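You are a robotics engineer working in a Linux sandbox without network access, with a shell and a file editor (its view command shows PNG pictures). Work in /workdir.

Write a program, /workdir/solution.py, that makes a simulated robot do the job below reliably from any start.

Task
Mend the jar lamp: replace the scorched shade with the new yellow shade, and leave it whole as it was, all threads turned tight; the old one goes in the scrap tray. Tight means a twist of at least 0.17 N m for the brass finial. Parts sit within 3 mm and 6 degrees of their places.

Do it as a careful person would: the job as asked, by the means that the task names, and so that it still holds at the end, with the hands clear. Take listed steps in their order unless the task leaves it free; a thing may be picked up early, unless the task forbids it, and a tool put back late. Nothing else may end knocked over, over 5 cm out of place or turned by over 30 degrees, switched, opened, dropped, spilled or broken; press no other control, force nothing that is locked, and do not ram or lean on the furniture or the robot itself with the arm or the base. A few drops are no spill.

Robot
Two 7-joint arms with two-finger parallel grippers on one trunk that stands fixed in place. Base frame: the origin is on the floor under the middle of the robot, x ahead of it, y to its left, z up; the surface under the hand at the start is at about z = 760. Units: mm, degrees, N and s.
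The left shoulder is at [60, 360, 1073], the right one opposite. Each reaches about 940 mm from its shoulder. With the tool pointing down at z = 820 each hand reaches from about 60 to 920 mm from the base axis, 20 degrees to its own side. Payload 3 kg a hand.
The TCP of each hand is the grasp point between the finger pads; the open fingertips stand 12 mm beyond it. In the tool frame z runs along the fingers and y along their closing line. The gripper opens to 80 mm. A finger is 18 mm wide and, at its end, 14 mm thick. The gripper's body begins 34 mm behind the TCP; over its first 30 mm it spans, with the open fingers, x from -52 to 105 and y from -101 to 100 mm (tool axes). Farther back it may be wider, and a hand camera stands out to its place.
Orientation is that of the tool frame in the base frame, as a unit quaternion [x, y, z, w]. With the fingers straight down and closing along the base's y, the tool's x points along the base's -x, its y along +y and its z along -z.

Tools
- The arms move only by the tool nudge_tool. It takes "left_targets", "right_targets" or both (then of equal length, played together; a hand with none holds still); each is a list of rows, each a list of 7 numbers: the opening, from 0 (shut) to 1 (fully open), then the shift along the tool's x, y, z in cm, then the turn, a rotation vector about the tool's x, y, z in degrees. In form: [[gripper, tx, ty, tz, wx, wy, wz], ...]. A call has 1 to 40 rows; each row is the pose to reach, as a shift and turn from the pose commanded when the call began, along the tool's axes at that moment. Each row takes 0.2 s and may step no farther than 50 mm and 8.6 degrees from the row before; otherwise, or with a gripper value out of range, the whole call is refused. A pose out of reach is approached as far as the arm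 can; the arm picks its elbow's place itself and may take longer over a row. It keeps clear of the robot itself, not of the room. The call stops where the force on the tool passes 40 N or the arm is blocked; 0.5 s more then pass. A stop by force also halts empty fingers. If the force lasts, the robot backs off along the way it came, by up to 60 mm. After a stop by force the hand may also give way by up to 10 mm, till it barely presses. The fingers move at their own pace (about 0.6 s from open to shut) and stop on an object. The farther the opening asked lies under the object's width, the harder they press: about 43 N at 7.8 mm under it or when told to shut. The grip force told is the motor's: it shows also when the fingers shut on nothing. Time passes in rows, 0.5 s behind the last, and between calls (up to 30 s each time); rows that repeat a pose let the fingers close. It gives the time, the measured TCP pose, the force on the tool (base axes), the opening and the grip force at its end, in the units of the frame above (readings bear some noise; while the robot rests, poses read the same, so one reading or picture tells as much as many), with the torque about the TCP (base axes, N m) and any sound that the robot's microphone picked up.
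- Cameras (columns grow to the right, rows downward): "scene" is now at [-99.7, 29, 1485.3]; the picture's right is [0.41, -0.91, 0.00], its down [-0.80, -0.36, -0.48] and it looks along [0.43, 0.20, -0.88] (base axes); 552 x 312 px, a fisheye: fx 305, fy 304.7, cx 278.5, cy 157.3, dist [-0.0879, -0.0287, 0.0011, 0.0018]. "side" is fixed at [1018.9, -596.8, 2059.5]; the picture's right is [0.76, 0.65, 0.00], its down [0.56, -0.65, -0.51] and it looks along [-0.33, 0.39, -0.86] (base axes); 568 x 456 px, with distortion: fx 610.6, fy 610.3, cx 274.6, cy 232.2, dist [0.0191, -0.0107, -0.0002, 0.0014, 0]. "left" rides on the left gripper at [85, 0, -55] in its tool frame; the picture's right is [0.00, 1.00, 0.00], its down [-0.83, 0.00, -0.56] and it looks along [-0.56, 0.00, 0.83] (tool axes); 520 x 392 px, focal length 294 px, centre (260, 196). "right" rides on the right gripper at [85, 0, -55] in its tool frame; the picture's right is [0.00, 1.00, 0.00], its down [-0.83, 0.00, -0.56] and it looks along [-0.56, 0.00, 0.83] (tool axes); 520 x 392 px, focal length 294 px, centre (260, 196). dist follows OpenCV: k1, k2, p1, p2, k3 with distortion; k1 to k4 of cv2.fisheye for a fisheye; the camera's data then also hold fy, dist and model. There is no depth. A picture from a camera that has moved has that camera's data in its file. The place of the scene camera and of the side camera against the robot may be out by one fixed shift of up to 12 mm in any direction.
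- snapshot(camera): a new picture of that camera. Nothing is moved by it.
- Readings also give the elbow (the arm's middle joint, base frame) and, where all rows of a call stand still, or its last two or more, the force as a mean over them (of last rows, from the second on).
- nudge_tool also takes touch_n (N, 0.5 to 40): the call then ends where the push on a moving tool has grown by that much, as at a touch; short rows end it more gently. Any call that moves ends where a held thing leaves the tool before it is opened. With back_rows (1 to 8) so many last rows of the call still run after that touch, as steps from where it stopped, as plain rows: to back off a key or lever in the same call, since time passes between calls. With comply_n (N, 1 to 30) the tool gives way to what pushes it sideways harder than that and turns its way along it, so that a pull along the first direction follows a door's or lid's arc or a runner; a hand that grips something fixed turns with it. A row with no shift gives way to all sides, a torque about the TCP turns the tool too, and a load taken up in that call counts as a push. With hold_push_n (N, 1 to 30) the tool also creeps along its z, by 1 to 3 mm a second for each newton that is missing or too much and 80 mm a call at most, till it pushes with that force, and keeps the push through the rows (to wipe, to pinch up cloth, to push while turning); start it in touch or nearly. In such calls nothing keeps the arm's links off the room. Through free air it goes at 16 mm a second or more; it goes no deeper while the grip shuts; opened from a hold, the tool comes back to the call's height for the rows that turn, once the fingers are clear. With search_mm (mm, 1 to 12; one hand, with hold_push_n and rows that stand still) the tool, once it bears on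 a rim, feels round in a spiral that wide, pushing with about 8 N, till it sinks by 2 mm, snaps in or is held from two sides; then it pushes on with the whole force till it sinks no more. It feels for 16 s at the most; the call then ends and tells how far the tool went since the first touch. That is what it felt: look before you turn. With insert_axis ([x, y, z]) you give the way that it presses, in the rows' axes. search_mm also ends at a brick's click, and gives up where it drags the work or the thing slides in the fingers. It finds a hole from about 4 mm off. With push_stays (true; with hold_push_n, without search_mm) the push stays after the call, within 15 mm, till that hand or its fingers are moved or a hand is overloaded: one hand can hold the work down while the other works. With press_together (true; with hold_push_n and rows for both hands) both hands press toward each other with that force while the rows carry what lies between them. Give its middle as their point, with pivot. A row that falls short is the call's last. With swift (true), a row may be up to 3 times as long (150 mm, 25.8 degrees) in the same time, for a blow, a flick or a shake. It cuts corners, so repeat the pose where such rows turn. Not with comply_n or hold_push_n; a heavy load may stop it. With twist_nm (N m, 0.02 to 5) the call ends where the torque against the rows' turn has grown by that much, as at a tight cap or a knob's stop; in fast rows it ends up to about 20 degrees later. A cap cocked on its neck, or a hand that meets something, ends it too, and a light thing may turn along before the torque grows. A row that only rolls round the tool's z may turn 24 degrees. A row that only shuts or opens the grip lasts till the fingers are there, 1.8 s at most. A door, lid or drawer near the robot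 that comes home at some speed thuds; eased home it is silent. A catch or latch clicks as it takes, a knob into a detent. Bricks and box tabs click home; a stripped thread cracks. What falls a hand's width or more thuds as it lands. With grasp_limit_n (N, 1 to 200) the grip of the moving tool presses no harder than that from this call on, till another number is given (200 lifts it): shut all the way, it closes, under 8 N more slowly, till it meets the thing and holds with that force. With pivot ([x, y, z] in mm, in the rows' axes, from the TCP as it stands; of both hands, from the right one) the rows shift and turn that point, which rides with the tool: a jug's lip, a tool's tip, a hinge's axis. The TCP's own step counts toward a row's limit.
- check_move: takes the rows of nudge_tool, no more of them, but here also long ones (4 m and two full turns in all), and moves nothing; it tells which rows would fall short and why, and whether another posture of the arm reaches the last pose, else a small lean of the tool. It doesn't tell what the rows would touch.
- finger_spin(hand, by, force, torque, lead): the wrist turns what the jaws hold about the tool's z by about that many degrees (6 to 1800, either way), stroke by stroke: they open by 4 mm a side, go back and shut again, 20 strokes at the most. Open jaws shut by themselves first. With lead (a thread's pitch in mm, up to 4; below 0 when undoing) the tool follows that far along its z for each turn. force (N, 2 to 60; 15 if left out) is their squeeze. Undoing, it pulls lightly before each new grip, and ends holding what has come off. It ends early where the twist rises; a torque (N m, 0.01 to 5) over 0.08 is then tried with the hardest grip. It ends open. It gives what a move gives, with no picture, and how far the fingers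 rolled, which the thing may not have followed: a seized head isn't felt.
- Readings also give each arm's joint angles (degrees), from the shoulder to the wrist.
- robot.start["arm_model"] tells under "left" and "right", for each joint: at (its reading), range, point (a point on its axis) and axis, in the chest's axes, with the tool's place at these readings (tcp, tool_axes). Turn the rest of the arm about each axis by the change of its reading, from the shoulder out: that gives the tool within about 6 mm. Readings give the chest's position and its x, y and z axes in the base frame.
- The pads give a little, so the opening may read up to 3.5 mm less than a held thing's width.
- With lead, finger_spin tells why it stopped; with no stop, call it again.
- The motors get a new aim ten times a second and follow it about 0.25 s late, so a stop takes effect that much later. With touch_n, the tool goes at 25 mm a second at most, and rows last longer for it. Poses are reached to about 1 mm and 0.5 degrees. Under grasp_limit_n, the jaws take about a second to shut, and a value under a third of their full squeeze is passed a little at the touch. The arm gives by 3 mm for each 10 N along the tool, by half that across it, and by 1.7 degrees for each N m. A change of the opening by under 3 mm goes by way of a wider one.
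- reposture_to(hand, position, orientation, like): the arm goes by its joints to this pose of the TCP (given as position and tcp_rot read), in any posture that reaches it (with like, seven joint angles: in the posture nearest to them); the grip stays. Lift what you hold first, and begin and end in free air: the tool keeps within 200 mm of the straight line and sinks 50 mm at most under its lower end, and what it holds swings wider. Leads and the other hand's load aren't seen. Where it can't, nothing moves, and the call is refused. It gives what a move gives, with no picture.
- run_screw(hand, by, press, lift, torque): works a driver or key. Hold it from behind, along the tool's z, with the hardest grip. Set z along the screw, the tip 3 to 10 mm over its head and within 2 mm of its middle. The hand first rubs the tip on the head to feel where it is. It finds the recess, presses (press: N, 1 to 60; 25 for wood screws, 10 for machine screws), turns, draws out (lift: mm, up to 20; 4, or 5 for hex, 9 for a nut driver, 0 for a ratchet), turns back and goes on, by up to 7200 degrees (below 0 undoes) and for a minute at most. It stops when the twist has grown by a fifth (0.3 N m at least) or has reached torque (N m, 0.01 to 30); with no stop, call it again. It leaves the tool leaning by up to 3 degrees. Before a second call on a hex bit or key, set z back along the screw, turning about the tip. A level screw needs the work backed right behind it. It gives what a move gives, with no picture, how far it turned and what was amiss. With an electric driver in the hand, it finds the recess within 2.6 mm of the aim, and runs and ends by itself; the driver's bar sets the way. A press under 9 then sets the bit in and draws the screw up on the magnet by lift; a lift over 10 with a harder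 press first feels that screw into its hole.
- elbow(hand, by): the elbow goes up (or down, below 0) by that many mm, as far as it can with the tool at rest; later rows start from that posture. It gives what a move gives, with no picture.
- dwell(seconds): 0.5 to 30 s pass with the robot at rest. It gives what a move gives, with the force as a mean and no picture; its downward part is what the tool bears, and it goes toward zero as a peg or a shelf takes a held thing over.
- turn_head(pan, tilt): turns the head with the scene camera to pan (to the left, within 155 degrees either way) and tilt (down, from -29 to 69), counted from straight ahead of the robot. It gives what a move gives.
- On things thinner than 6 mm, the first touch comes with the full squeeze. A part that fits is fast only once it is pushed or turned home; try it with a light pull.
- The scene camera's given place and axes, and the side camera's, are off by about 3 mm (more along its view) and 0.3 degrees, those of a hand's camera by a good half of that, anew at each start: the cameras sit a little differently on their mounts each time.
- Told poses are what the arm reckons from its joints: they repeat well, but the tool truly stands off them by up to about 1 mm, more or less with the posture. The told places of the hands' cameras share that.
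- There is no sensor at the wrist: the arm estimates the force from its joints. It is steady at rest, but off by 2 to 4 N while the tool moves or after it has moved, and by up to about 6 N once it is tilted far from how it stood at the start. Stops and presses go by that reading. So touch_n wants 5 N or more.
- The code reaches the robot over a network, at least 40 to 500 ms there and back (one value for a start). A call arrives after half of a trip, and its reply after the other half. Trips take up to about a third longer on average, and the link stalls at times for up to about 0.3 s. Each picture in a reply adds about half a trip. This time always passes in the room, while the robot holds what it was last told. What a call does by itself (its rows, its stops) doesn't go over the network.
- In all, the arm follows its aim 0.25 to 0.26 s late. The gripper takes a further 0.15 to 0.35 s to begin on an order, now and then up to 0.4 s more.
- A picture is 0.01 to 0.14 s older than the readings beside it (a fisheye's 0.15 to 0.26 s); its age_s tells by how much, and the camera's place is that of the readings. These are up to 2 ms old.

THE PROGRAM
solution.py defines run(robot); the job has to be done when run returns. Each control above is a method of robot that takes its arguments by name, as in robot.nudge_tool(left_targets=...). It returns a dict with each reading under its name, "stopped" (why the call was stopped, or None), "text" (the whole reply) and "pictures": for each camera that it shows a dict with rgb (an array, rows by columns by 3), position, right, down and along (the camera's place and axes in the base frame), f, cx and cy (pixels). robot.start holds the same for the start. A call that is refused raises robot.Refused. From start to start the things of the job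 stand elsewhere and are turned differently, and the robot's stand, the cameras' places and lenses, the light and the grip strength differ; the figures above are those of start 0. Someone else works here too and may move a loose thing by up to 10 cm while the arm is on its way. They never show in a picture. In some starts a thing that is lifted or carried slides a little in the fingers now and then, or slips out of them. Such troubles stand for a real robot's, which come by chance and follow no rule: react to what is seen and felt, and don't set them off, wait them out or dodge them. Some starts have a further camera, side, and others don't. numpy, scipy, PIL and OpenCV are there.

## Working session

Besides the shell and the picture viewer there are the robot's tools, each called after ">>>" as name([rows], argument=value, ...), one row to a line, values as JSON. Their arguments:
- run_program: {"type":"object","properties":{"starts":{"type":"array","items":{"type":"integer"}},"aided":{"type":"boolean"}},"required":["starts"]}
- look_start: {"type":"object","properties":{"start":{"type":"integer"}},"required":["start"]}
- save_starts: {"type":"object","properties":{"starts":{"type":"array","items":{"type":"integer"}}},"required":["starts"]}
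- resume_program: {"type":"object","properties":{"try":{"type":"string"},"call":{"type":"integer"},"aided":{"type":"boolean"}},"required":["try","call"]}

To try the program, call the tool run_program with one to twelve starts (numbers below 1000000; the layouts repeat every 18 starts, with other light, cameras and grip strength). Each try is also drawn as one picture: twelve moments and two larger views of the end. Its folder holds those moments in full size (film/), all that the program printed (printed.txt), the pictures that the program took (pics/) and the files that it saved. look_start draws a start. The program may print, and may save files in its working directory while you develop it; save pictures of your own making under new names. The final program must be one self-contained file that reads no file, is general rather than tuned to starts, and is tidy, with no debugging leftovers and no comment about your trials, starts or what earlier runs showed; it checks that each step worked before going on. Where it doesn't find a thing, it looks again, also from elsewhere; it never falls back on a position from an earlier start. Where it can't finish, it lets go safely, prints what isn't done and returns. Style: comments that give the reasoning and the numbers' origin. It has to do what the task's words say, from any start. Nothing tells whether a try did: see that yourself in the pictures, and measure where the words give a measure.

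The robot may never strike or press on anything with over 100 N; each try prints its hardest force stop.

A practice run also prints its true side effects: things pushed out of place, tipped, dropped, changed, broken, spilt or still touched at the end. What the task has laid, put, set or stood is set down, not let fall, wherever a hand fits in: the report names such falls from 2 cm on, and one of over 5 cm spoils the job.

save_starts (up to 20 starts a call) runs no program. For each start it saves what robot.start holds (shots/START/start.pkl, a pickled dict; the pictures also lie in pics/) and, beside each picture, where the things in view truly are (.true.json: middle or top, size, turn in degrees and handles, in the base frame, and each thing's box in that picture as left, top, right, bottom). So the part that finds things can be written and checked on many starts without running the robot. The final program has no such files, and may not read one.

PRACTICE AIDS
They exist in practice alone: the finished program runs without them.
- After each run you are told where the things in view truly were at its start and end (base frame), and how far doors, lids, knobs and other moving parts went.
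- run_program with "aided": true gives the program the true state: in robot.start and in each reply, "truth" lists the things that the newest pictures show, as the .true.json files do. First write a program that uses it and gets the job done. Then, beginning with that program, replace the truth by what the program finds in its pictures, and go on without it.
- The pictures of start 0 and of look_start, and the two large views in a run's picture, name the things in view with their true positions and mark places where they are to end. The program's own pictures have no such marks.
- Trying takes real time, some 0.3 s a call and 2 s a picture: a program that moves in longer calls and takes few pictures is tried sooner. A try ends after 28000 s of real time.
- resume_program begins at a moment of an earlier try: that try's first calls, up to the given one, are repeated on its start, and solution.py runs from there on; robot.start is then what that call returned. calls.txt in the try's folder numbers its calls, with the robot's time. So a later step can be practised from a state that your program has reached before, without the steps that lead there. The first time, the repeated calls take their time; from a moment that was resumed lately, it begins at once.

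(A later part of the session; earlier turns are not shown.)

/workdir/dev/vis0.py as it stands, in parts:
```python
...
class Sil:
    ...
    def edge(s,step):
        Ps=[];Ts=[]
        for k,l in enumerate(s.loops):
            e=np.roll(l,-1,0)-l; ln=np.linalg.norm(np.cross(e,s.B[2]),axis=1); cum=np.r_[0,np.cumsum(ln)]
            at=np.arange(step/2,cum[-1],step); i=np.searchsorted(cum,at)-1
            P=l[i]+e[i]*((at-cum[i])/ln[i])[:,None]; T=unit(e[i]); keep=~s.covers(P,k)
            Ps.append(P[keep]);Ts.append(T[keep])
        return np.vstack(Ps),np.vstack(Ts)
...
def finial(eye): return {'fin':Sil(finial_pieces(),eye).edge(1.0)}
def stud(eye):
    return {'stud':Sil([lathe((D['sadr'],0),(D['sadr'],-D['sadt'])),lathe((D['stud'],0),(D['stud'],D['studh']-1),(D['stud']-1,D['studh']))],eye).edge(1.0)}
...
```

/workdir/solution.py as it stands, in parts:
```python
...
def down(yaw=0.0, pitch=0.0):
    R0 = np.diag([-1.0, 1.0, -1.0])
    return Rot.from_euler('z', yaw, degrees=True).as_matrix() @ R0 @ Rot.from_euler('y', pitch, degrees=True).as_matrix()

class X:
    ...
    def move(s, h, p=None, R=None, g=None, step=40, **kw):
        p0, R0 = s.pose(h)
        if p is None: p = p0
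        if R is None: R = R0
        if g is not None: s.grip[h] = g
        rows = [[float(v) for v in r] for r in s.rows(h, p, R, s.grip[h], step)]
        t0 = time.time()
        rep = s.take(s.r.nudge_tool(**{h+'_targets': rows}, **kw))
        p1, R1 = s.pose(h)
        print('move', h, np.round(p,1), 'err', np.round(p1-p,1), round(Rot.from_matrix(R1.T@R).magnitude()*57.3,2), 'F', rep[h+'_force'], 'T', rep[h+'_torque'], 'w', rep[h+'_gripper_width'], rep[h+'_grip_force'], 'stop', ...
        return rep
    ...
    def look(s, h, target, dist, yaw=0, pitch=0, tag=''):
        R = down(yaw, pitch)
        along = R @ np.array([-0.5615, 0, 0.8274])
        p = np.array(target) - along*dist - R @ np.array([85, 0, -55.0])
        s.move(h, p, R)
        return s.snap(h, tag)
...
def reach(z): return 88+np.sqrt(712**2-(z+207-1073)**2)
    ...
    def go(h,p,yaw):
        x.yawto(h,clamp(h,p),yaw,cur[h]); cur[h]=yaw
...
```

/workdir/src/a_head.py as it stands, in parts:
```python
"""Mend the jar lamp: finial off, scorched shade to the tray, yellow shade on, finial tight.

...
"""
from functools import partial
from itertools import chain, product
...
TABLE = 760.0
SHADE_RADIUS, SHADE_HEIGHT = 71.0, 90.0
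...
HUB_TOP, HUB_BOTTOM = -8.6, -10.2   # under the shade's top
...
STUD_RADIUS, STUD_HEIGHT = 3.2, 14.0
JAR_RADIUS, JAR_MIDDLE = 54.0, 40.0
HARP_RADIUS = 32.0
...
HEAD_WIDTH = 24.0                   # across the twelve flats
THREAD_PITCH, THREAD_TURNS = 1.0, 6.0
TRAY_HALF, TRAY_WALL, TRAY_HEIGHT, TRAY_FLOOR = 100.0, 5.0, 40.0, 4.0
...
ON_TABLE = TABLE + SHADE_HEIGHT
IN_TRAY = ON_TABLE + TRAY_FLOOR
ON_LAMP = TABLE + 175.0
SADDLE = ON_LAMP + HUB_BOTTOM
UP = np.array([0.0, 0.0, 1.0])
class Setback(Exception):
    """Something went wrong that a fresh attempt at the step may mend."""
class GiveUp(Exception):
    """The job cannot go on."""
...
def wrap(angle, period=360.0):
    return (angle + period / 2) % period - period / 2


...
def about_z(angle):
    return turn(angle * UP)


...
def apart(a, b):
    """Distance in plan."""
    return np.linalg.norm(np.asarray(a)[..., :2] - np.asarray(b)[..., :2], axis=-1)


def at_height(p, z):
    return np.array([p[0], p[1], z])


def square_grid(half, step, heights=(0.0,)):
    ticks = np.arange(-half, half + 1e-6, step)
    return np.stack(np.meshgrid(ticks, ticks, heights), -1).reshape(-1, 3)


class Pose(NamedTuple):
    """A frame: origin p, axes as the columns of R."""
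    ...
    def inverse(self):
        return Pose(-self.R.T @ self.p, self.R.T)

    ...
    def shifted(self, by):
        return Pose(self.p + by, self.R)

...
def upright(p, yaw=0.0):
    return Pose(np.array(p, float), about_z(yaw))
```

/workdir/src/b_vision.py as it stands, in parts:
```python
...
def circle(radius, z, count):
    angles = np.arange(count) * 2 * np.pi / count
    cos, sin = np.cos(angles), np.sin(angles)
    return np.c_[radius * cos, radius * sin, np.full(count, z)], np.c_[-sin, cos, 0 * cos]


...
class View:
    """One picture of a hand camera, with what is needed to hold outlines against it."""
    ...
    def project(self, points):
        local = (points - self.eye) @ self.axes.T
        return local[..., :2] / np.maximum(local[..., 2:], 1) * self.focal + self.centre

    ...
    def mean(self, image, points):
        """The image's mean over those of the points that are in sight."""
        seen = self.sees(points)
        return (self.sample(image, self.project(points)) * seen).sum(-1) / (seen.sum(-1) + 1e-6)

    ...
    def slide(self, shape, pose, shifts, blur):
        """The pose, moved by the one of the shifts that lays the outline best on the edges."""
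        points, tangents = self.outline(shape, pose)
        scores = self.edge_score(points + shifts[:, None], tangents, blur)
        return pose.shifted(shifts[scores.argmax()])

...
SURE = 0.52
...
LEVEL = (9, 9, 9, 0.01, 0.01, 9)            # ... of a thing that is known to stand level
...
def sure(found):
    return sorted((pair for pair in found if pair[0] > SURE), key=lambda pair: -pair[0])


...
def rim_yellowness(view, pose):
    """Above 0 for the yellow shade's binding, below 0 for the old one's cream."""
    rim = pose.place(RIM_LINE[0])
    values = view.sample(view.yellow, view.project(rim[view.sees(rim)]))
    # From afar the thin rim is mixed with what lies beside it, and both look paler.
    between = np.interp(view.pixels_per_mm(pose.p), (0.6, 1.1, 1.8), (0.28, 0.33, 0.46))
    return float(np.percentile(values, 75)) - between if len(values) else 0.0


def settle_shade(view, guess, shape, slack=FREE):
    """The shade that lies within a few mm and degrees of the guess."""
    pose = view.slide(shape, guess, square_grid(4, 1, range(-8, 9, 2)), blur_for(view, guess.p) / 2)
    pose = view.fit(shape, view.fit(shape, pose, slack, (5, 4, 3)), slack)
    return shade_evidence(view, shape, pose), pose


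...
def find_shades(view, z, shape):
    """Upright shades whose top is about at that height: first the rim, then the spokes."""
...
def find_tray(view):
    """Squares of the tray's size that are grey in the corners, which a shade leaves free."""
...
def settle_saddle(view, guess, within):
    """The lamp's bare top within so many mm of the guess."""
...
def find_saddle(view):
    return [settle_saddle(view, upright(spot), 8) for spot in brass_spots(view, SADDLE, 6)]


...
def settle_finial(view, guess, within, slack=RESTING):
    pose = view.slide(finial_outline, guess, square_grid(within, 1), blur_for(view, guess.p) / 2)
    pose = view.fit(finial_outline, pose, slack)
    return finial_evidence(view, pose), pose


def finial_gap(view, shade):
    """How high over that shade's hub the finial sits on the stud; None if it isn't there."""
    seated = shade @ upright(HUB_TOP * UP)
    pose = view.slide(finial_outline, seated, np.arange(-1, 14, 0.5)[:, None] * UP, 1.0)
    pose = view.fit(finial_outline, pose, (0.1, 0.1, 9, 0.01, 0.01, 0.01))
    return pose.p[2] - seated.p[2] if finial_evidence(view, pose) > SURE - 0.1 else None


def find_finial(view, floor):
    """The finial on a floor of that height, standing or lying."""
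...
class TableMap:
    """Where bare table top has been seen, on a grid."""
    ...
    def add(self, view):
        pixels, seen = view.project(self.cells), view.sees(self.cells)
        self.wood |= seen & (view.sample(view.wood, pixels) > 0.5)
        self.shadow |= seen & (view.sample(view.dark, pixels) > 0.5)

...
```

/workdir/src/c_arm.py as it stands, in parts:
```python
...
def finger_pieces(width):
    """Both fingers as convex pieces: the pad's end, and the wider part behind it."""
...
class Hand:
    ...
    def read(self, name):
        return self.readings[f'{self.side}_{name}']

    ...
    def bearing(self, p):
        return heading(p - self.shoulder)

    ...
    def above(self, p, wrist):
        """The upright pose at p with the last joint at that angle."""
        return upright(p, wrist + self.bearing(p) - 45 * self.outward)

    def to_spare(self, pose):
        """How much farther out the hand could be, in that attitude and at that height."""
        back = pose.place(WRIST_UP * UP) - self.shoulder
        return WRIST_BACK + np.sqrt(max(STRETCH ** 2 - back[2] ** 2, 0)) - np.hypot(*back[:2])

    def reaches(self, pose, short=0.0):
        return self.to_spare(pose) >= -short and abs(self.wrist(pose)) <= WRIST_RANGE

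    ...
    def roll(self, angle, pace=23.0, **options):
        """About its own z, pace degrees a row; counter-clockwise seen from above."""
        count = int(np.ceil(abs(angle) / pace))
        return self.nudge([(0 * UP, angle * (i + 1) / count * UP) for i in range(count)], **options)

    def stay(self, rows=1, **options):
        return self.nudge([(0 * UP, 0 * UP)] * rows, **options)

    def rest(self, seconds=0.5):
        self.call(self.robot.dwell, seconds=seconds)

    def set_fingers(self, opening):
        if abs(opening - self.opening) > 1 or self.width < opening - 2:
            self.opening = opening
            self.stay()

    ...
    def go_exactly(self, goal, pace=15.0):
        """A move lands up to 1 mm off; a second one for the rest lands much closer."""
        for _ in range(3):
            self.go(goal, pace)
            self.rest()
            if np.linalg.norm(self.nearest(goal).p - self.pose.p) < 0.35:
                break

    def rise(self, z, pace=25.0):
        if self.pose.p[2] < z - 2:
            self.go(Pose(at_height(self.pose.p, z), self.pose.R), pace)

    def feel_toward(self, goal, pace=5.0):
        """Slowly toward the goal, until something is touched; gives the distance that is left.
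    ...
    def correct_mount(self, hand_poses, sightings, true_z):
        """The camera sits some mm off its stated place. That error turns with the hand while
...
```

```bash
cd /workdir && sed -i 's/if finial_evidence(view, pose) > SURE - 0.1 else None/if finial_evidence(view, pose) > 0.3 else None/' src/b_vision.py && cat > src/d_job.py <<'E'


# ---- The job

TRAVEL = ON_LAMP + 80.0             # TCP height at which fingers and a finial clear the lamp
CARRY = ON_LAMP + 105.0             # ... and at which a shade's lower rim does
SPOKE_GRIP = np.array([45.0, 0.0, -5.0])    # in a shade's frame; a finger's width clear of the rim
SPOKE_OPENING, FINIAL_OPENING = 24.0, 46.0
HEAD_GRIP = 24.0                    # TCP over the finial's base: the pads cover its flats
HARP_PLAY = 28.0                    # a lifted shade may go this far aside and not touch the harp
STROKE = 270.0
TIGHT = 0.17
TWIST_AIM = 0.29                    # leaves room for the reading's error of about 0.05 N m

GRIPPER_POINTS = np.vstack([
    box(np.linspace(-105, 52, 9), np.linspace(-101, 101, 11), [34, 64]),
    circle(55, 110, 12)[0], circle(55, 160, 12)[0], box([-105], [-30, 0, 30], [90])])


@dataclass
class Part:
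    name: str
    pose: Pose = None               # where it was last seen


class Job:
    def __init__(self, robot):
        readings = dict(robot.start)
        self.hands = [Hand(robot, side, readings) for side in ('left', 'right')]
        self.old, self.new = Part('scorched shade'), Part('yellow shade')
        self.finial = Part('finial')
        self.lamp = None            # the pose of a shade that is seated on it
        self.gap = 0.0              # between hub and finial; None while the finial is off
        self.tray = None
        self.table = TableMap()

    # -- Getting about

    def park(self, hand):
        home = upright([420, 400 * hand.outward, 1200])
        if np.linalg.norm(hand.pose.p - home.p) > 20:
            hand.rise(TRAVEL)
            hand.go(home)

    def travel(self, hand, goal, pace=40.0):
        """Over everything to the goal, with the other hand out of the way."""
        self.park(next(other for other in self.hands if other is not hand))
        level = CARRY if hand.load in (self.old, self.new) else TRAVEL
        if apart(hand.pose.p, goal.p) > 25:
            hand.rise(level)
            hand.go(Pose(at_height(goal.p, max(goal.p[2], level)), goal.R), pace)
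        hand.go(goal, pace)

    def nearest_hand(self, p):
        return min(self.hands, key=lambda hand: apart(p, hand.shoulder))

    def look_down(self, hand, p, z):
        """A look with the TCP at height z, in which the place p is well in sight."""
        yaw = hand.pose.yaw
        if abs(hand.wrist(upright(p, yaw))) > 135:
            yaw = hand.bearing(p)
        # The clear part of the picture is about 25 degrees ahead of straight down.
        ahead = max((z + CAMERA_MOUNT[2] - p[2]) * 0.47 + CAMERA_MOUNT[0], 0)
        self.travel(hand, upright(at_height(p, z) - about_z(yaw) @ [ahead, 0, 0], yaw))
        return hand.look()

    def overviews(self, rounds=3):
        """Views of the whole table, from other sides each round."""
        for x, y, yaw in ((450, 210, 0), (520, 330, -30), (420, 200, 30))[:rounds]:
            for hand in self.hands:
                hand.rise(TRAVEL)
                hand.go(upright([x, y * hand.outward, 1270], yaw * hand.outward))
                view = hand.look()
                self.table.add(view)
                yield view

    def standing_things(self, but=None):
        """(place, radius, top) of upright cylinders that hold the lamp and the shades."""
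        things = [(self.lamp.p, JAR_RADIUS, ON_LAMP - SHADE_HEIGHT),
                  (self.lamp.p, HARP_RADIUS, SADDLE + STUD_HEIGHT)]
        return things + [(shade.pose.p, SHADE_RADIUS, shade.pose.p[2])
                         for shade in (self.old, self.new) if shade is not but]

    def clearance(self, grip, opening, but=None):
        """How far the gripper at that pose keeps from the table and the things that are known."""
        points = grip.place(np.vstack([GRIPPER_POINTS, *finger_pieces(opening)]))
        gaps = [np.maximum(apart(points, p) - radius, points[:, 2] - top)
                for p, radius, top in self.standing_things(but)]
        in_tray = self.tray.inverse().place(points)
        gaps.append(np.maximum(abs(abs(in_tray[:, :2]).max(1) - TRAY_HALF) - TRAY_WALL,
                               in_tray[:, 2]))
        return min(np.min(gaps), grip.place(GRIPPER_POINTS)[:, 2].min() - TABLE)

    def free_spot(self, part, hands, near, avoid=()):
        """A bare place on the table for the part, which those hands reach."""
        cells, room = self.table.cells.reshape(-1, 3), self.table.room().ravel()
        from_tray = abs(self.tray.inverse().place(cells)[:, :2]).max(1) - TRAY_HALF
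        from_tall = np.min([apart(cells, p) - radius
                            for p, radius, _ in self.standing_things(part)], 0)
        room = np.min([room, from_tray, from_tall, *(apart(cells, p) - 30 for p in avoid)], 0)
        if part is self.finial:
            # The gripper's body, 146 mm to its corners, comes down lower than a shade is tall.
            room, needed = np.minimum(room, np.minimum(from_tall, apart(cells, self.lamp.p)
                                                       - SHADE_RADIUS) - 90), 35
        else:
            room, needed = np.minimum(room, apart(cells, self.finial.pose.p) - 30), SHADE_RADIUS + 5
        merit = np.minimum(room, needed + 35) - 0.05 * apart(cells, near)
        for hand in hands:
            merit[apart(cells, hand.shoulder) > 750] = -np.inf
        best = merit.argmax()
        if room[best] < needed or merit[best] == -np.inf:
            raise Setback(f'there is no room on the table for the {part.name}')
        return cells[best]

    # -- Finding things

    def survey(self):
        on_lamp, on_table, trays = [], [], []
        for count, view in enumerate(self.overviews(), 1):
            on_lamp += find_shades(view, ON_LAMP, partial(shade_outline, on_lamp=True, gap=0))
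            on_table += find_shades(view, ON_TABLE, shade_outline)
            trays += find_tray(view)
            if count % 2 == 0 and sure(on_lamp) and sure(on_table) and sure(trays):
                self.lamp = self.old.pose = sure(on_lamp)[0][1]
                self.new.pose, self.tray = sure(on_table)[0][1], sure(trays)[0][1]
                self.finial.pose = self.lamp.shifted(HUB_TOP * UP)
                return
        raise Setback('the lamp, the yellow shade and the tray were not all in sight')

    def is_seated(self, shade):
        return (apart(shade.pose.p, self.lamp.p) < 3 and abs(shade.pose.p[2] - ON_LAMP) < 3
                and shade.pose.tilt < 4)

    def shape_at(self, z):
        if z > ON_LAMP - 10:
            return partial(shade_outline, on_lamp=True, gap=self.gap)
        return shade_outline

    def spot_shade(self, view, shade):
        """Looks for the shade in the view: first where it was, then wherever it can stand."""
        def searches():
            yield [settle_shade(view, shade.pose, self.shape_at(shade.pose.p[2]))]
            for z in sorted((ON_LAMP, ON_TABLE), key=lambda z: abs(z - shade.pose.p[2])):
                yield find_shades(view, z, self.shape_at(z))

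        for found in searches():
            for _, pose in sure(found):
                if (rim_yellowness(view, pose) > 0) == (shade is self.new):
                    shade.pose = pose
                    return True
        return False

    def search_shade(self, hand, shade):
        views = chain((self.look_down(hand, shade.pose.p, z) for z in (1120,)), self.overviews())
        if not any(self.spot_shade(view, shade) for view in views):
            raise Setback(f'the {shade.name} is nowhere in sight')

    def calibrate(self, hand, shade):
        """Three looks all round a shade that stands at a known height."""
        true_z = min((ON_LAMP, ON_TABLE, IN_TRAY), key=lambda z: abs(z - shade.pose.p[2]))
        if true_z != ON_LAMP:
            true_z = IN_TRAY if self.is_in_tray(shade.pose.p, 0) else ON_TABLE
        place, first = hand.pose.p, 120 * np.sign(hand.wrist(hand.pose) or 1)
        poses, sightings = [], []
        for wrist in (first, 0, -first):
            hand.go(hand.above(place, wrist))
            view = hand.look()
            evidence, pose = settle_shade(view, upright(shade.pose.p, shade.pose.yaw),
                                          self.shape_at(true_z), LEVEL)
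            if evidence < SURE:
                raise Setback(f'the {shade.name} is no longer where it was')
            poses.append(hand.pose)
            sightings.append(pose.p)
        shade.pose = upright(hand.correct_mount(poses, sightings, true_z), pose.yaw)

    def inspect(self, hand, shade):
        """Fixes the shade's pose from close above it."""
        for _ in range(4):
            expected = shade.pose
            view = self.look_down(hand, expected.p, expected.p[2] + 60)
            if not self.spot_shade(view, shade):
                self.search_shade(hand, shade)
            elif np.linalg.norm(shade.pose.p - expected.p) < 25:
                if not hand.calibrated and shade.pose.tilt < 2:
                    self.calibrate(hand, shade)
                    view = hand.look()
                if shade.pose.tilt < 2 and abs(shade.pose.p[2] - ON_LAMP) < 3:
                    self.lamp = upright(shade.pose.p, shade.pose.yaw)
                    self.gap = finial_gap(view, self.lamp)
                return
        raise Setback(f'the {shade.name} could not be seen from close by')

    def is_in_tray(self, p, radius):
        return abs(self.tray.inverse().place(p)[:2]).max() < TRAY_HALF - TRAY_WALL - radius

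    def inspect_tray(self):
        hand = self.nearest_hand(self.tray.p)
        views = chain((self.look_down(hand, self.tray.p, z) for z in (1080,)), self.overviews())
        for view in views:
            found = sure(find_tray(view))
            if found:
                self.tray = found[0][1]
                return
        raise Setback('the tray is nowhere in sight')

    def inspect_bare_lamp(self, hand):
        for z in (SADDLE + 90, SADDLE + 170):
            view = self.look_down(hand, self.lamp.p, z)
            guess = upright(at_height(self.lamp.p, SADDLE))
            found = sure([settle_saddle(view, guess, 10)]) or sure(find_saddle(view))
            if found:
                self.lamp = upright(at_height(found[0][1].p, ON_LAMP), self.lamp.yaw)
                return
        raise Setback("the lamp's bare stud is not in sight")

    def spot_finial(self, view, within):
        """Looks for the loose finial in the view, within so many mm of where it was."""
        floor = TABLE + TRAY_FLOOR * self.is_in_tray(self.finial.pose.p, 0)
        hubs = [self.lamp.p, self.old.pose.p, self.new.pose.p]
        for _, pose in sure(find_finial(view, floor)):
            # The hub of a shade is brass, too, and of the same size.
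            pixel = view.project(pose.place(20 * UP))
            if (apart(pose.p, self.finial.pose.p) < within
                    and all(apart(view.project(hub + HUB_TOP * UP), pixel) > 15 for hub in hubs)):
                self.finial.pose = pose
                return True
        return False

    # -- Shades

    def shade_grips(self, shade, hand):
        """(merit, grip in the shade's frame) for every way that this hand can take a spoke."""
        for spoke, outside in product((0, 120, 240), (0, 180)):
            grip = upright(about_z(spoke) @ SPOKE_GRIP, spoke + outside)
            pose = shade.pose @ grip
            lifted = Pose(at_height(pose.p, CARRY), pose.R)
            clearance = self.clearance(pose, SPOKE_OPENING, but=shade)
            if hand.reaches(pose.shifted(20 * UP)) and hand.reaches(lifted, HARP_PLAY) and clearance > 3:
                # With the camera over the hub, rather than outside the rim, the hub is in sight.
                yield (min(clearance, 30) + min(hand.to_spare(pose), 40) / 2 - outside / 3
                       - max(abs(hand.wrist(pose)) - 130, 0)), grip

    def shade_goals(self, hand, grip, top, yaw=None):
        """(merit, pose) for the ways to stand a shade with its top there, spokes at yaw if given."""
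        for angle in range(0, 360, 15):
            goal = upright(top, angle + (yaw or 0))
            pose = goal @ grip
            lifted = Pose(at_height(pose.p, CARRY), pose.R)
            if hand.reaches(pose.shifted(22 * UP)) and hand.reaches(lifted, HARP_PLAY):
                yield (min(hand.to_spare(lifted), 20) - abs(hand.wrist(pose)) / 20
                       + 25 * (yaw is not None and angle % 120 == 0)), goal

    def plan_carry(self, shade, top, yaw=None, hands=None):
        """The best (hand, grip, goal) to bring the shade's top there; None if there is none."""
        plans = [(grip_merit + goal_merit, hand, grip, goal)
                 for hand in hands or self.hands
                 for grip_merit, grip in self.shade_grips(shade, hand)
                 for goal_merit, goal in self.shade_goals(hand, grip, top, yaw)]
        return max(plans, key=lambda plan: plan[0])[1:] if plans else None

    def see_held_shade(self, hand):
        """Measures how the shade hangs in the fingers, and gives the view."""
        view, shade = hand.look(), hand.load
        evidence, shade.pose = settle_shade(view, hand.pose @ hand.held, shade_outline,
                                            (9, 9, 9, 9, 9, 9))
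        if evidence < SURE - 0.1:
            raise Setback(f'the {shade.name} is not in the hand as it should be')
        hand.held = hand.pose.inverse() @ shade.pose
        return view

    def pick_shade(self, hand, shade, grip):
        hand.set_fingers(SPOKE_OPENING)
        self.travel(hand, (shade.pose @ grip).shifted(45 * UP))
        expected = shade.pose
        if not self.spot_shade(hand.look(), shade) or apart(shade.pose.p, expected.p) > 6:
            raise Setback(f'the {shade.name} has been moved')
        hand.go((shade.pose @ grip).shifted(22 * UP))
        if hand.feel_toward(shade.pose @ grip) > 4:
            raise Setback(f'the fingers met something over the {shade.name}')
        hand.set_fingers(0)
        if not 1.2 < hand.width < 8:
            raise Setback(f'the fingers missed the spoke of the {shade.name}')
        hand.load, hand.held = shade, hand.pose.inverse() @ shade.pose
        hand.rise(hand.pose.p[2] + 20, pace=5)      # straight up, until the hub is off the stud
        hand.rise(CARRY)
        self.see_held_shade(hand)

    def release(self, hand, opening):
        hand.load = None
        hand.set_fingers(opening)
        hand.rise(hand.pose.p[2] + 45, pace=15)

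    def lower_shade(self, hand, goal):
        """The last few mm, by feel; lets go only of a shade that is seen to stand at the goal."""
        shade = hand.load
        hand.feel_toward(goal.shifted(-1 * UP) @ hand.held.inverse(), pace=3)
        self.see_held_shade(hand)
        if abs(shade.pose.p[2] - goal.p[2]) > 3 or shade.pose.tilt > 5:
            raise Setback(f'the {shade.name} did not come down onto its place')
        self.release(hand, SPOKE_OPENING)

    def stand_shade(self, hand, goal):
        self.travel(hand, goal.shifted(55 * UP) @ hand.held.inverse(), pace=25)
        self.see_held_shade(hand)
        self.lower_shade(hand, goal)

    def seat_shade(self, hand, goal):
        """Hub over stud. From 60 mm up, the camera sees the saddle past the hub's edge."""
        self.travel(hand, Pose(at_height(goal.p, CARRY + 5), goal.R) @ hand.held.inverse(), pace=25)
        if hand.feel_toward(goal.shifted(62 * UP) @ hand.held.inverse()) > 8:
            raise Setback('the shade met something on its way over the harp')
        view = self.see_held_shade(hand)
        evidence, saddle = settle_saddle(view, upright(at_height(goal.p, SADDLE)), 8)
        if evidence < SURE - 0.1:
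            raise Setback('the stud is not in sight through the shade')
        self.lamp = upright(at_height(saddle.p, ON_LAMP), self.lamp.yaw)
        goal = Pose(self.lamp.p, goal.R)
        hand.go_exactly(goal.shifted((STUD_HEIGHT + 5) * UP) @ hand.held.inverse())
        self.lower_shade(hand, goal)

    def fetch_shade(self, shade, top, yaw=None):
        """Takes the shade up in a way that lets its top be brought there; gives (hand, goal).
        Where no hand reaches both places, one hands it to the other by way of the table."""
        for _ in range(2):
            plan = self.plan_carry(shade, top, yaw)
            hand = plan[0] if plan else self.nearest_hand(shade.pose.p)
            self.inspect(hand, shade)
            direct = self.plan_carry(shade, top, yaw, [hand])
            if not direct and plan:
                continue
            plan = direct or self.plan_carry(
                shade, at_height(self.free_spot(shade, self.hands, top), ON_TABLE), hands=[hand])
            if not plan:
                break
            self.pick_shade(hand, shade, plan[1])
            if direct:
                return hand, plan[2]
            self.stand_shade(hand, plan[2])
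        raise Setback(f'the {shade.name} is out of reach')

    def scrap_old_shade(self):
        self.inspect_tray()
        self.inspect(self.nearest_hand(self.tray.p), self.old) if self.is_in_tray(self.old.pose.p, 0) else None
        if not self.is_scrapped():
            self.stand_shade(*self.fetch_shade(self.old, at_height(self.tray.p, IN_TRAY)))
            self.inspect(self.nearest_hand(self.tray.p), self.old)
            if not self.is_scrapped():
                raise Setback('the scorched shade does not stand in the tray')

    def is_scrapped(self):
        pose = self.old.pose
        return (self.is_in_tray(pose.p, SHADE_RADIUS - 6) and abs(pose.p[2] - IN_TRAY) < 3
                and pose.tilt < 4)

    def fit_new_shade(self):
        if not self.is_seated(self.new):
            plan = self.plan_carry(self.new, self.lamp.p, self.lamp.yaw)
            self.inspect_bare_lamp(plan[0] if plan else self.nearest_hand(self.lamp.p))
            hand, goal = self.fetch_shade(self.new, self.lamp.p, self.lamp.yaw)
            self.seat_shade(hand, goal)
            self.inspect(hand, self.new)
            if not self.is_seated(self.new):
                raise Setback('the yellow shade is not seated on the lamp')

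    # -- The finial

    def head_grip(self, hand, wrist):
        return hand.above(self.lamp.p + (HUB_TOP + max(self.gap, 0) + HEAD_GRIP) * UP, wrist)

    def watch_lamp(self, hand, shade):
        """A look from where the hand is: the lamp's place and turn, and the finial's gap."""
        view = hand.look()
        evidence, pose = settle_shade(view, self.lamp, self.shape_at(ON_LAMP), LEVEL)
        gap = finial_gap(view, pose)
        if evidence < SURE or gap is None:
            raise Setback('the lamp is not as it was a moment ago')
        self.lamp = shade.pose = pose
        self.gap = gap

    def grip_head(self, hand, shade, wrist):
        """Shuts the fingers on the finial on the lamp, well centred lest they drag the lamp."""
        hand.set_fingers(FINIAL_OPENING)
        if np.linalg.norm(hand.pose.p - self.head_grip(hand, wrist).p) > 8:
            self.travel(hand, self.head_grip(hand, wrist).shifted(30 * UP))
            self.watch_lamp(hand, shade)
            hand.go(self.head_grip(hand, wrist).shifted(28 * UP))
            if hand.feel_toward(self.head_grip(hand, wrist)) > 4:
                raise Setback('the fingers met something beside the finial')
        elif abs(wrist - hand.wrist(hand.pose)) > 5:
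            hand.roll(wrist - hand.wrist(hand.pose))
        self.watch_lamp(hand, shade)
        goal = self.head_grip(hand, wrist)
        if not hand.reaches(goal, short=2):
            raise GiveUp('the finial is out of reach')
        hand.go_exactly(goal)
        hand.set_fingers(0)
        if abs(hand.width - HEAD_WIDTH) > 3:
            raise Setback("the fingers are not on the finial's head")

    def lamp_push(self, hand):
        """A push that keeps the lamp from turning along, yet is far from making the pads slide."""
        return float(np.clip(0.42 * hand.read('grip_force'), 8, 20))

    def unscrew(self, hand):
        for _ in range(20):
            self.grip_head(hand, self.old, -STROKE / 2)
            gap, stroke = self.gap, STROKE
            if gap < 1.2:
                yaw, push = self.lamp.yaw, self.lamp_push(hand)
                hand.stay(4, hold_push_n=push, push_stays=True)
                hand.roll(24, pace=4, hold_push_n=push)
                self.watch_lamp(hand, self.old)
                if abs(wrap(self.lamp.yaw - yaw, 120)) > 12:
                    hand.roll(-wrap(self.lamp.yaw - yaw, 120), pace=4)
                    raise Setback('the lamp turned along with the finial')
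                stroke -= 24
            hand.roll(stroke)
            if gap > THREAD_PITCH * THREAD_TURNS - 0.5 and self.comes_off(hand):
                return
        raise Setback('the finial does not come off')

    def comes_off(self, hand):
        """Lifts the finial a little; if the lamp comes along, sets it down again."""
        before = hand.pose
        hand.go(before.shifted(7 * UP), pace=2)
        view = hand.look()
        _, pose = settle_shade(view, self.lamp.shifted(2 * UP), partial(shade_outline, on_lamp=True))
        if pose.p[2] - self.lamp.p[2] > 2:
            hand.go(before, pace=2)
            return False
        self.gap = None
        hand.load, hand.held = self.finial, upright(-HEAD_GRIP * UP)
        hand.rise(hand.pose.p[2] + 8, pace=4)
        return True

    def stand_finial(self, hand):
        """Stands the finial that the hand holds on a bare spot of the table."""
        taken = []
        for _ in range(3):
            spot = self.free_spot(self.finial, [hand], self.lamp.p, taken)
            goal = max((hand.above(spot + HEAD_GRIP * UP, wrist) for wrist in range(-120, 121, 30)),
                       key=lambda pose: min(self.clearance(pose, FINIAL_OPENING), 40)
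                       - abs(hand.wrist(pose) - hand.wrist(hand.pose)) / 50)
            self.finial.pose = upright(spot)
            self.travel(hand, goal.shifted(120 * UP), pace=25)
            view = hand.look()
            if view.mean(view.wood | view.dark, spot + square_grid(24, 4)) > 0.8:
                hand.go(goal.shifted(25 * UP), pace=25)
                if hand.feel_toward(goal.shifted(-12 * UP), pace=3) < 20:
                    self.release(hand, FINIAL_OPENING)
                    return
            taken.append(spot)
        raise Setback('no bare spot was found for the finial')

    def take_finial_off(self):
        hand = self.nearest_hand(self.lamp.p)
        self.inspect(hand, self.old)
        if self.gap is not None:
            self.unscrew(hand)
            self.stand_finial(hand)

    def inspect_finial(self, hand):
        for _ in range(4):
            expected = self.finial.pose
            if self.spot_finial(self.look_down(hand, expected.p, TRAVEL - 60), 150):
                if apart(expected.p, self.finial.pose.p) < 30:
                    return
            elif not any(self.spot_finial(view, 400) for view in self.overviews()):
                break
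        raise Setback('the finial is nowhere in sight')

    def pick_finial(self, hand):
        self.inspect_finial(hand)
        if self.finial.pose.tilt > 10:
            raise GiveUp('the finial lies on its side')
        hand.set_fingers(FINIAL_OPENING)
        head = self.finial.pose.place(HEAD_GRIP * UP)
        grip = max((hand.above(head, wrist) for wrist in range(-150, 151, 15)),
                   key=lambda pose: min(self.clearance(pose, FINIAL_OPENING), 40)
                   - abs(hand.wrist(pose) - hand.wrist(hand.pose)) / 50)
        if self.clearance(grip, FINIAL_OPENING) < 3 or not hand.reaches(grip):
            raise GiveUp('the finial cannot be reached')
        self.travel(hand, grip.shifted(35 * UP))
        evidence, pose = settle_finial(hand.look(), self.finial.pose, 8)
        if evidence < SURE:
            raise Setback('the finial has been moved')
        self.finial.pose = pose
        grip = Pose(pose.place(HEAD_GRIP * UP), grip.R)
        hand.go_exactly(grip.shifted(28 * UP))
        if hand.feel_toward(grip) > 4:
            raise Setback('the fingers met something beside the finial')
        hand.set_fingers(0)
        if abs(hand.width - HEAD_WIDTH) > 3:
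            raise Setback('the fingers missed the finial')
        hand.load, hand.held = self.finial, hand.pose.inverse() @ pose

    def set_finial_on_stud(self, hand):
        def over_hub(gap):
            held = hand.held
            yaw = hand.above(self.lamp.p, STROKE / 2).yaw + held.yaw
            return upright(self.lamp.p + (HUB_TOP + gap) * UP, yaw) @ held.inverse()

        self.travel(hand, over_hub(45), pace=25)
        view = hand.look()
        evidence, lamp = settle_shade(view, self.lamp, self.shape_at(ON_LAMP), LEVEL)
        seen, self.finial.pose = settle_finial(view, hand.pose @ hand.held, 2, (2, 2, 2, 3, 3, 0.01))
        if evidence < SURE:
            raise Setback('the lamp is not where it was')
        self.lamp = self.new.pose = lamp
        hand.held = hand.pose.inverse() @ self.finial.pose
        hand.go_exactly(over_hub(STUD_HEIGHT + 3))
        hand.feel_toward(over_hub(2), pace=2)
        gap = (hand.pose @ hand.held).p[2] - self.lamp.p[2] - HUB_TOP
        if gap > THREAD_PITCH * THREAD_TURNS + 2.5:
            raise Setback('the finial missed the stud')
        hand.load, self.gap = None, gap

    def twist(self, hand):
        """The torque against tightening, as a mean: one reading is off by 0.05 N m."""
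        hand.rest(1.0)
        return hand.read('torque')[2]

    def tighten(self, hand):
        """In small steps, till the twist is well over what is asked or the pads slip at it.
        False if the finial turns out not to be down yet."""
        hand.set_fingers(FINIAL_OPENING)
        hand.roll(60 - hand.wrist(hand.pose))
        idle = self.twist(hand)
        self.grip_head(hand, self.new, 60)
        push, twists = self.lamp_push(hand), []
        hand.stay(4, hold_push_n=push, push_stays=True)
        for _ in range(20):
            hand.roll(-4, pace=2, hold_push_n=push, push_stays=True)
            twists.append(self.twist(hand) - idle)
            if len(twists) > 1 and np.mean(twists[-2:]) > TWIST_AIM:
                break
            if len(twists) > 4 and np.median(twists[-5:]) > TIGHT + 0.05:
                break
        else:
            return False
        print(f'The finial was tightened to {max(twists[-3:]):.2f} N m.')
        return True

    def fasten_finial(self):
        hand = self.nearest_hand(self.lamp.p)
        self.inspect(hand, self.new)
        if self.gap is None:
            self.pick_finial(hand)
            self.set_finial_on_stud(hand)
        else:
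            self.grip_head(hand, self.new, STROKE / 2)
        for _ in range(20):
            # Near the seat it goes slowly: a stop takes effect a quarter of a second late.
            near = self.gap < 2.0
            stopped = hand.roll(-STROKE, pace=7 if near else 23, hold_push_n=8, twist_nm=0.17)
            if stopped and near and self.tighten(hand):
                self.release(hand, FINIAL_OPENING)
                return
            self.grip_head(hand, self.new, STROKE / 2)
        raise Setback('the finial does not get tight')

    # -- The whole

    def check(self):
        self.inspect(self.nearest_hand(self.lamp.p), self.new)
        if not self.is_seated(self.new) or self.gap is None or self.gap > 1.5:
            raise GiveUp('the lamp is not whole')

    def put_down(self):
        """Leaves both hands empty and open, above everything."""
        for hand in self.hands:
            if hand.load is self.finial:
                self.stand_finial(hand)
            elif hand.load:
                hand.rise(CARRY)
                spot = at_height(self.free_spot(hand.load, [hand], hand.pose.p), ON_TABLE)
                goals = self.shade_goals(hand, hand.held.inverse(), spot)
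                self.stand_shade(hand, max(goals, key=lambda pair: pair[0])[1])
            elif hand.pose.p[2] < TRAVEL - 5:
                if hand.opening == 0:
                    hand.set_fingers(hand.width + 22)
                hand.rise(TRAVEL, pace=15)

    def persist(self, step, attempts=6):
        for attempt in range(attempts):
            try:
                if attempt:
                    self.put_down()
                return step()
            except Setback as trouble:
                print(f'Setback: {trouble}.')
                last = trouble
        raise GiveUp(last)


def run(robot):
    job = Job(robot)
    steps = [('find the lamp, the yellow shade and the tray', job.survey),
             ('take the finial off', job.take_finial_off),
             ('put the scorched shade in the tray', job.scrap_old_shade),
             ('seat the yellow shade on the lamp', job.fit_new_shade),
             ('screw the finial on tight', job.fasten_finial),
             ('check the lamp', job.check)]
    try:
        while steps:
            job.persist(steps[0][1])
            print(f'Done: {steps.pop(0)[0]}.')
    except GiveUp as reason:
        print(f'Stopped, as {reason}. Not done: {"; ".join(name for name, _ in steps)}.')
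    try:
        job.persist(job.put_down, attempts=3)
        for hand in job.hands:
            job.park(hand)
    except (GiveUp, Setback) as reason:
        print(f'The hands could not be cleared, as {reason}.')
E
sed -i 's/^from functools import partial/from dataclasses import dataclass\nfrom functools import partial/' src/a_head.py
sed -i 's/^@dataclass$/@dataclass(eq=False)/' src/d_job.py
cat > src/z_debug.py <<'E'


# ======== development hook (not part of the final program)
import pickle as _pk, traceback as _tb, sys as _sys, time as _time
_LOG = open('log.txt', 'w'); _T = {}; _ST = {'n': 0, 't': 0}
def _log(*a):
    _LOG.write(f"[{_ST['t']:6.1f}] " + ' '.join(str(x) for x in a) + '\n'); _LOG.flush()
def _r(v, n=1): return '(' + ','.join(f'{x:.{n}f}' for x in v) + ')'
def _ps(p): return f'{_r(p.p)} yaw {p.yaw:.1f} tilt {p.tilt:.1f}'
def _truth(rep):
    t = rep.get('truth')
    if t:
        for th in (t['things'] if isinstance(t, dict) else t):
            if 'centre' in th:
                key = (th['centre'], th['yaw'], th['tilt'])
                if _T.get(th['name'], {}).get('key') != key:
                    _log('      TRUTH', th['name'], key)
                _T[th['name']] = dict(th, key=key)
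class _Robot:
    def __init__(s, r): s._r = r; s.start = r.start; s.Refused = r.Refused; s.calls = 0
    def __getattr__(s, name):
        f = getattr(s._r, name)
        def g(**kw):
            rep = f(**kw); s.calls += 1
            _ST['t'] = rep.get('time', _ST['t'])
            if name == 'nudge_tool':
                h = 'left' if 'left_targets' in kw else 'right'; _ST['h'] = h
                rows = kw[h + '_targets']; P = Pose(np.array(rep[h + '_position']), Rotation.from_quat(rep[h + '_tcp_rot']).as_matrix() @ FLIP)
                extra = [l for l in rep['text'].split('\n') if l and not l.startswith(('left', 'right', 'chest', 'head', 'time'))]
                _log(f'#{s.calls}', h[0], len(rows), 'rows', _r(rows[-1]), {k: (round(v, 2) if isinstance(v, float) else v) for k, v in kw.items() if 'targets' not in k} or '', '->', _ps(P), 'F', _r(rep[h + '_force']), 'Tz', rep[h + '_torque'][2], 'w', rep[h + '_gripper_width'], rep[h + '_grip_force'], 'j7', rep[h + '_joint angles'][6], extra or '')
            elif name == 'dwell' and kw['seconds'] > 0.6:
                h = _ST['h']; _log(f'#{s.calls} dwell F', _r(rep[h + '_force']), 'T', _r(rep[h + '_torque'], 2))
            elif name == 'snapshot':
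                _log(f'#{s.calls} snapshot', kw['camera'], 'view', _ST['n'])
            _truth(rep)
            return rep
        return g
_look = Hand.look
def _dlook(self):
    v = _look(self)
    _pk.dump({'eye': v.eye, 'hand': tuple(self.pose), 'width': self.width, 'side': self.side, 'truth': dict(_T), 'pic': _ST['pic']}, open(f"view_{_ST['n']:03d}.pkl", 'wb'))
    _ST['n'] += 1
    return v
Hand.look = _dlook
_vinit = View.__init__
def _dinit(self, picture, eye, in_the_way): _ST['pic'] = picture; _vinit(self, picture, eye, in_the_way)
View.__init__ = _dinit
def _wrap_fn(name):
    f = globals()[name]
    def g(*a, **k):
        _ST['d'] = _ST.get('d', 0) + 1; t0 = _time.process_time()
        try: out = f(*a, **k)
        finally: _ST['d'] -= 1
        if _ST['d'] == 0:
            if isinstance(out, list): txt = ' | '.join(f'{e:.2f} {_ps(p)}' for e, p in sorted(out, key=lambda q: -q[0])[:3])
            elif isinstance(out, tuple): txt = f'{out[0]:.2f} {_ps(out[1])}'
            else: txt = out if out is None else f'{out:.2f}'
            _log('   ', name, txt, f'({_time.process_time() - t0:.1f}s)')
        return out
    globals()[name] = g
for _n in [n for n in list(globals()) if n.startswith(('find_', 'settle_')) or n in ('finial_gap', 'rim_yellowness')]: _wrap_fn(_n)
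def _wrap_m(cls, name):
    f = getattr(cls, name)
    def g(self, *a, **k):
        _log('>>', name, *[getattr(x, 'side', getattr(x, 'name', '')) for x in a])
        try: out = f(self, *a, **k)
        except (Setback, GiveUp) as e:
            _log('!!', name, type(e).__name__, e); raise
        if name == 'correct_mount': _log('    mount', _r(self.mount - CAMERA_MOUNT, 2))
        if name == 'free_spot': _log('    spot', _r(out))
        if name == 'see_held_shade': _log('    held', _ps(a[0].held))
        return out
    setattr(cls, name, g)
_wrap_m(Hand, 'correct_mount')
for _n, _f in list(vars(Job).items()):
    if callable(_f) and not _n.startswith(('_', 'is_')) and _n not in ('park', 'travel', 'nearest_hand', 'overviews', 'standing_things', 'clearance', 'shape_at', 'shade_grips', 'shade_goals', 'head_grip', 'lamp_push', 'twist', 'persist', 'look_down', 'plan_carry', 'finial_grips', 'lookouts'):
        _wrap_m(Job, _n)
_run = run
def run(robot):
    r = _Robot(robot); _truth(robot.start)
    try: _run(r)
    except Exception: _log(_tb.format_exc()); raise
    finally: print('calls', r.calls, 'views', _ST['n'], 't', _ST['t'])
E
cat > build.sh <<'E'
#!/bin/bash
cd /workdir
if [ "$1" = dev ]; then cat src/[a-z]_*.py > solution.py; else cat src/[a-y]_*.py > solution.py; fi
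python3 -c "import ast;ast.parse(open('solution.py').read())" && wc -l solution.py; python3 -m pyflakes solution.py 2>/dev/null
E
chmod +x build.sh; ./build.sh dev
```

```text
1455 solution.py
```

>>> run_program(starts=[0], aided=true)

```text
start 0: the program crashed; ended at 14 s after 8 calls; force stops 0; side effects: none; picture: runs/016_start0/film.png
truly, at the start (base frame, mm): blue jar lamp middle [601.0, -41.0, 849.0], turned -105.0 degrees; yellow shade middle [648.0, 373.0, 805.0], turned -134.0 degrees; brass finial middle [601.0, -41.0, 944.0], turned -105.0 degrees; scorched shade middle [601.0, -41.0, 890.0], turned -105.0 degrees; scrap tray top [611.0, -317.0, 764.0], turned -84.0 degrees; scrap tray middle [611.0, -317.0, 780.0], turned -84.0 degrees
truly, at the end (base frame, mm): blue jar lamp middle [601.0, -41.0, 849.0], turned -105.0 degrees; yellow shade middle [648.0, 373.0, 805.0], turned -134.0 degrees; brass finial middle [601.0, -41.0, 944.0], turned -105.0 degrees; scorched shade middle [601.0, -41.0, 890.0], turned -105.0 degrees; scrap tray top [611.0, -317.0, 764.0], turned -84.0 degrees; clothes peg middle [819.0, -175.0, 765.0], turned 78.0 degrees; peg lever middle [826.0, -173.0, 765.0], turned to -0.0 degrees (shut 0.0, open 15.0); scrap tray middle [611.0, -317.0, 780.0], turned -84.0 degrees; clothes peg middle [957.0, -39.0, 910.0], turned 16.0 degrees; peg lever middle [962.0, -44.0, 907.0], turned to 7.3 degrees (shut 0.0, open 15.0); clothes peg middle [953.0, -28.0, 846.0], turned 19.0 degrees; peg lever middle [958.0, -34.0, 847.0], turned to 7.3 degrees (shut 0.0, open 15.0); peg lever middle [898.0, -128.0, 765.0], turned to -0.0 degrees (shut 0.0, open 15.0); clothes peg middle [898.0, -121.0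, 765.0], turned -31.0 degrees; clothes peg middle [884.0, -205.0, 765.0], turned 1.0 degrees; clothes peg middle [890.0, -211.0, 774.0], turned 22.0 degrees
truly, parts that move: peg lever turns from 0 (shut) to 15 (open) degrees: -0 at the start, -0 to -0 on the way, -0 at the end; peg lever turns from 0 (shut) to 15 (open) degrees: 7.3 at the start, 7.3 to 7.3 on the way, 7.3 at the end; peg lever turns from 0 (shut) to 15 (open) degrees: 7.3 at the start, 7.3 to 7.3 on the way, 7.3 at the end; peg lever turns from 0 (shut) to 15 (open) degrees: -0 at the start, -0 to -0 on the way, -0 at the end
Done: find the lamp, the yellow shade and the tray.
calls 8 views 2 t 14.1
Traceback (most recent call last):
  File "solution.py", line 1453, in run
    try: _run(r)
         ~~~~^^^
  File "solution.py", line 1363, in run
    job.persist(steps[0][1])
    ~~~~~~~~~~~^^^^^^^^^^^^^
  File "solution.py", line 1346, in persist
    return step()
  File "solution.py", line 1438, in g
    try: out = f(self, *a, **k)
               ~^^^^^^^^^^^^^^^
  File "solution.py", line 1214, in take_finial_off
    self.inspect(hand, self.old)
    ~~~~~~~~~~~~^^^^^^^^^^^^^^^^
  File "solution.py", line 1438, in g
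    try: out = f(self, *a, **k)
               ~^^^^^^^^^^^^^^^
  File "solution.py", line 937, in inspect
    view = self.look_down(hand, expected.p, expected.p[2] + 60)
  File "solution.py", line 821, in look_down
    self.travel(hand, upright(at_height(p, z) - about_z(yaw) @ [ahead, 0, 0], yaw))
    ~~~~~~~~~~~^^^^^^^^^^^^^^^^^^^^^^^^^^^^^^^^^^^^^^^^^^^^^^^^^^^^^^^^^^^^^^^^^^^^
  File "solution.py", line 808, in travel
    hand.go(Pose(at_height(goal.p, max(goal.p[2], level)), goal.R), pace)
    ~~~~~~~^^^^^^^^^^^^^^^^^^^^^^^^^^^^^^^^^^^^^^^^^^^^^^^^^^^^^^^^^^^^^^
  File "solution.py", line 711, in go
    stopped = self.move(self.nearest(goal), pace)
  File "solution.py", line 686, in move
    stopped = self.nudge([(step.p, turn_vector(step.R)) for step in steps], **options)
  File "solution.py", line 672, in nudge
    return self.call(self.robot.nudge_tool, **{f'{self.side}_targets': rows}, **options)
           ~~~~~~~~~^^^^^^^^^^^^^^^^^^^^^^^^^^^^^^^^^^^^^^^^^^^^^^^^^^^^^^^^^^^^^^^^^^^^
  File "solution.py", line 659, in call
    self.readings.update(control(**arguments))
                         ~~~~~~~^^^^^^^^^^^^^
  File "solution.py", line 1407, in g
    _truth(rep)
    ~~~~~~^^^^^
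  File "solution.py", line 1387, in _truth
    key = (th['centre'], th['yaw'], th['tilt'])
                         ~~^^^^^^^
KeyError: 'yaw'
```

```bash
cd /workdir && sed -i "s/key = (th\['centre'\], th\['yaw'\], th\['tilt'\])/key = (th['centre'], th.get('yaw'), th.get('tilt'))/; s/if 'centre' in th:/if 'centre' in th and 'peg' not in th['name']:/" src/z_debug.py && ./build.sh dev && wc -l src/*
```

```text
1455 solution.py
```

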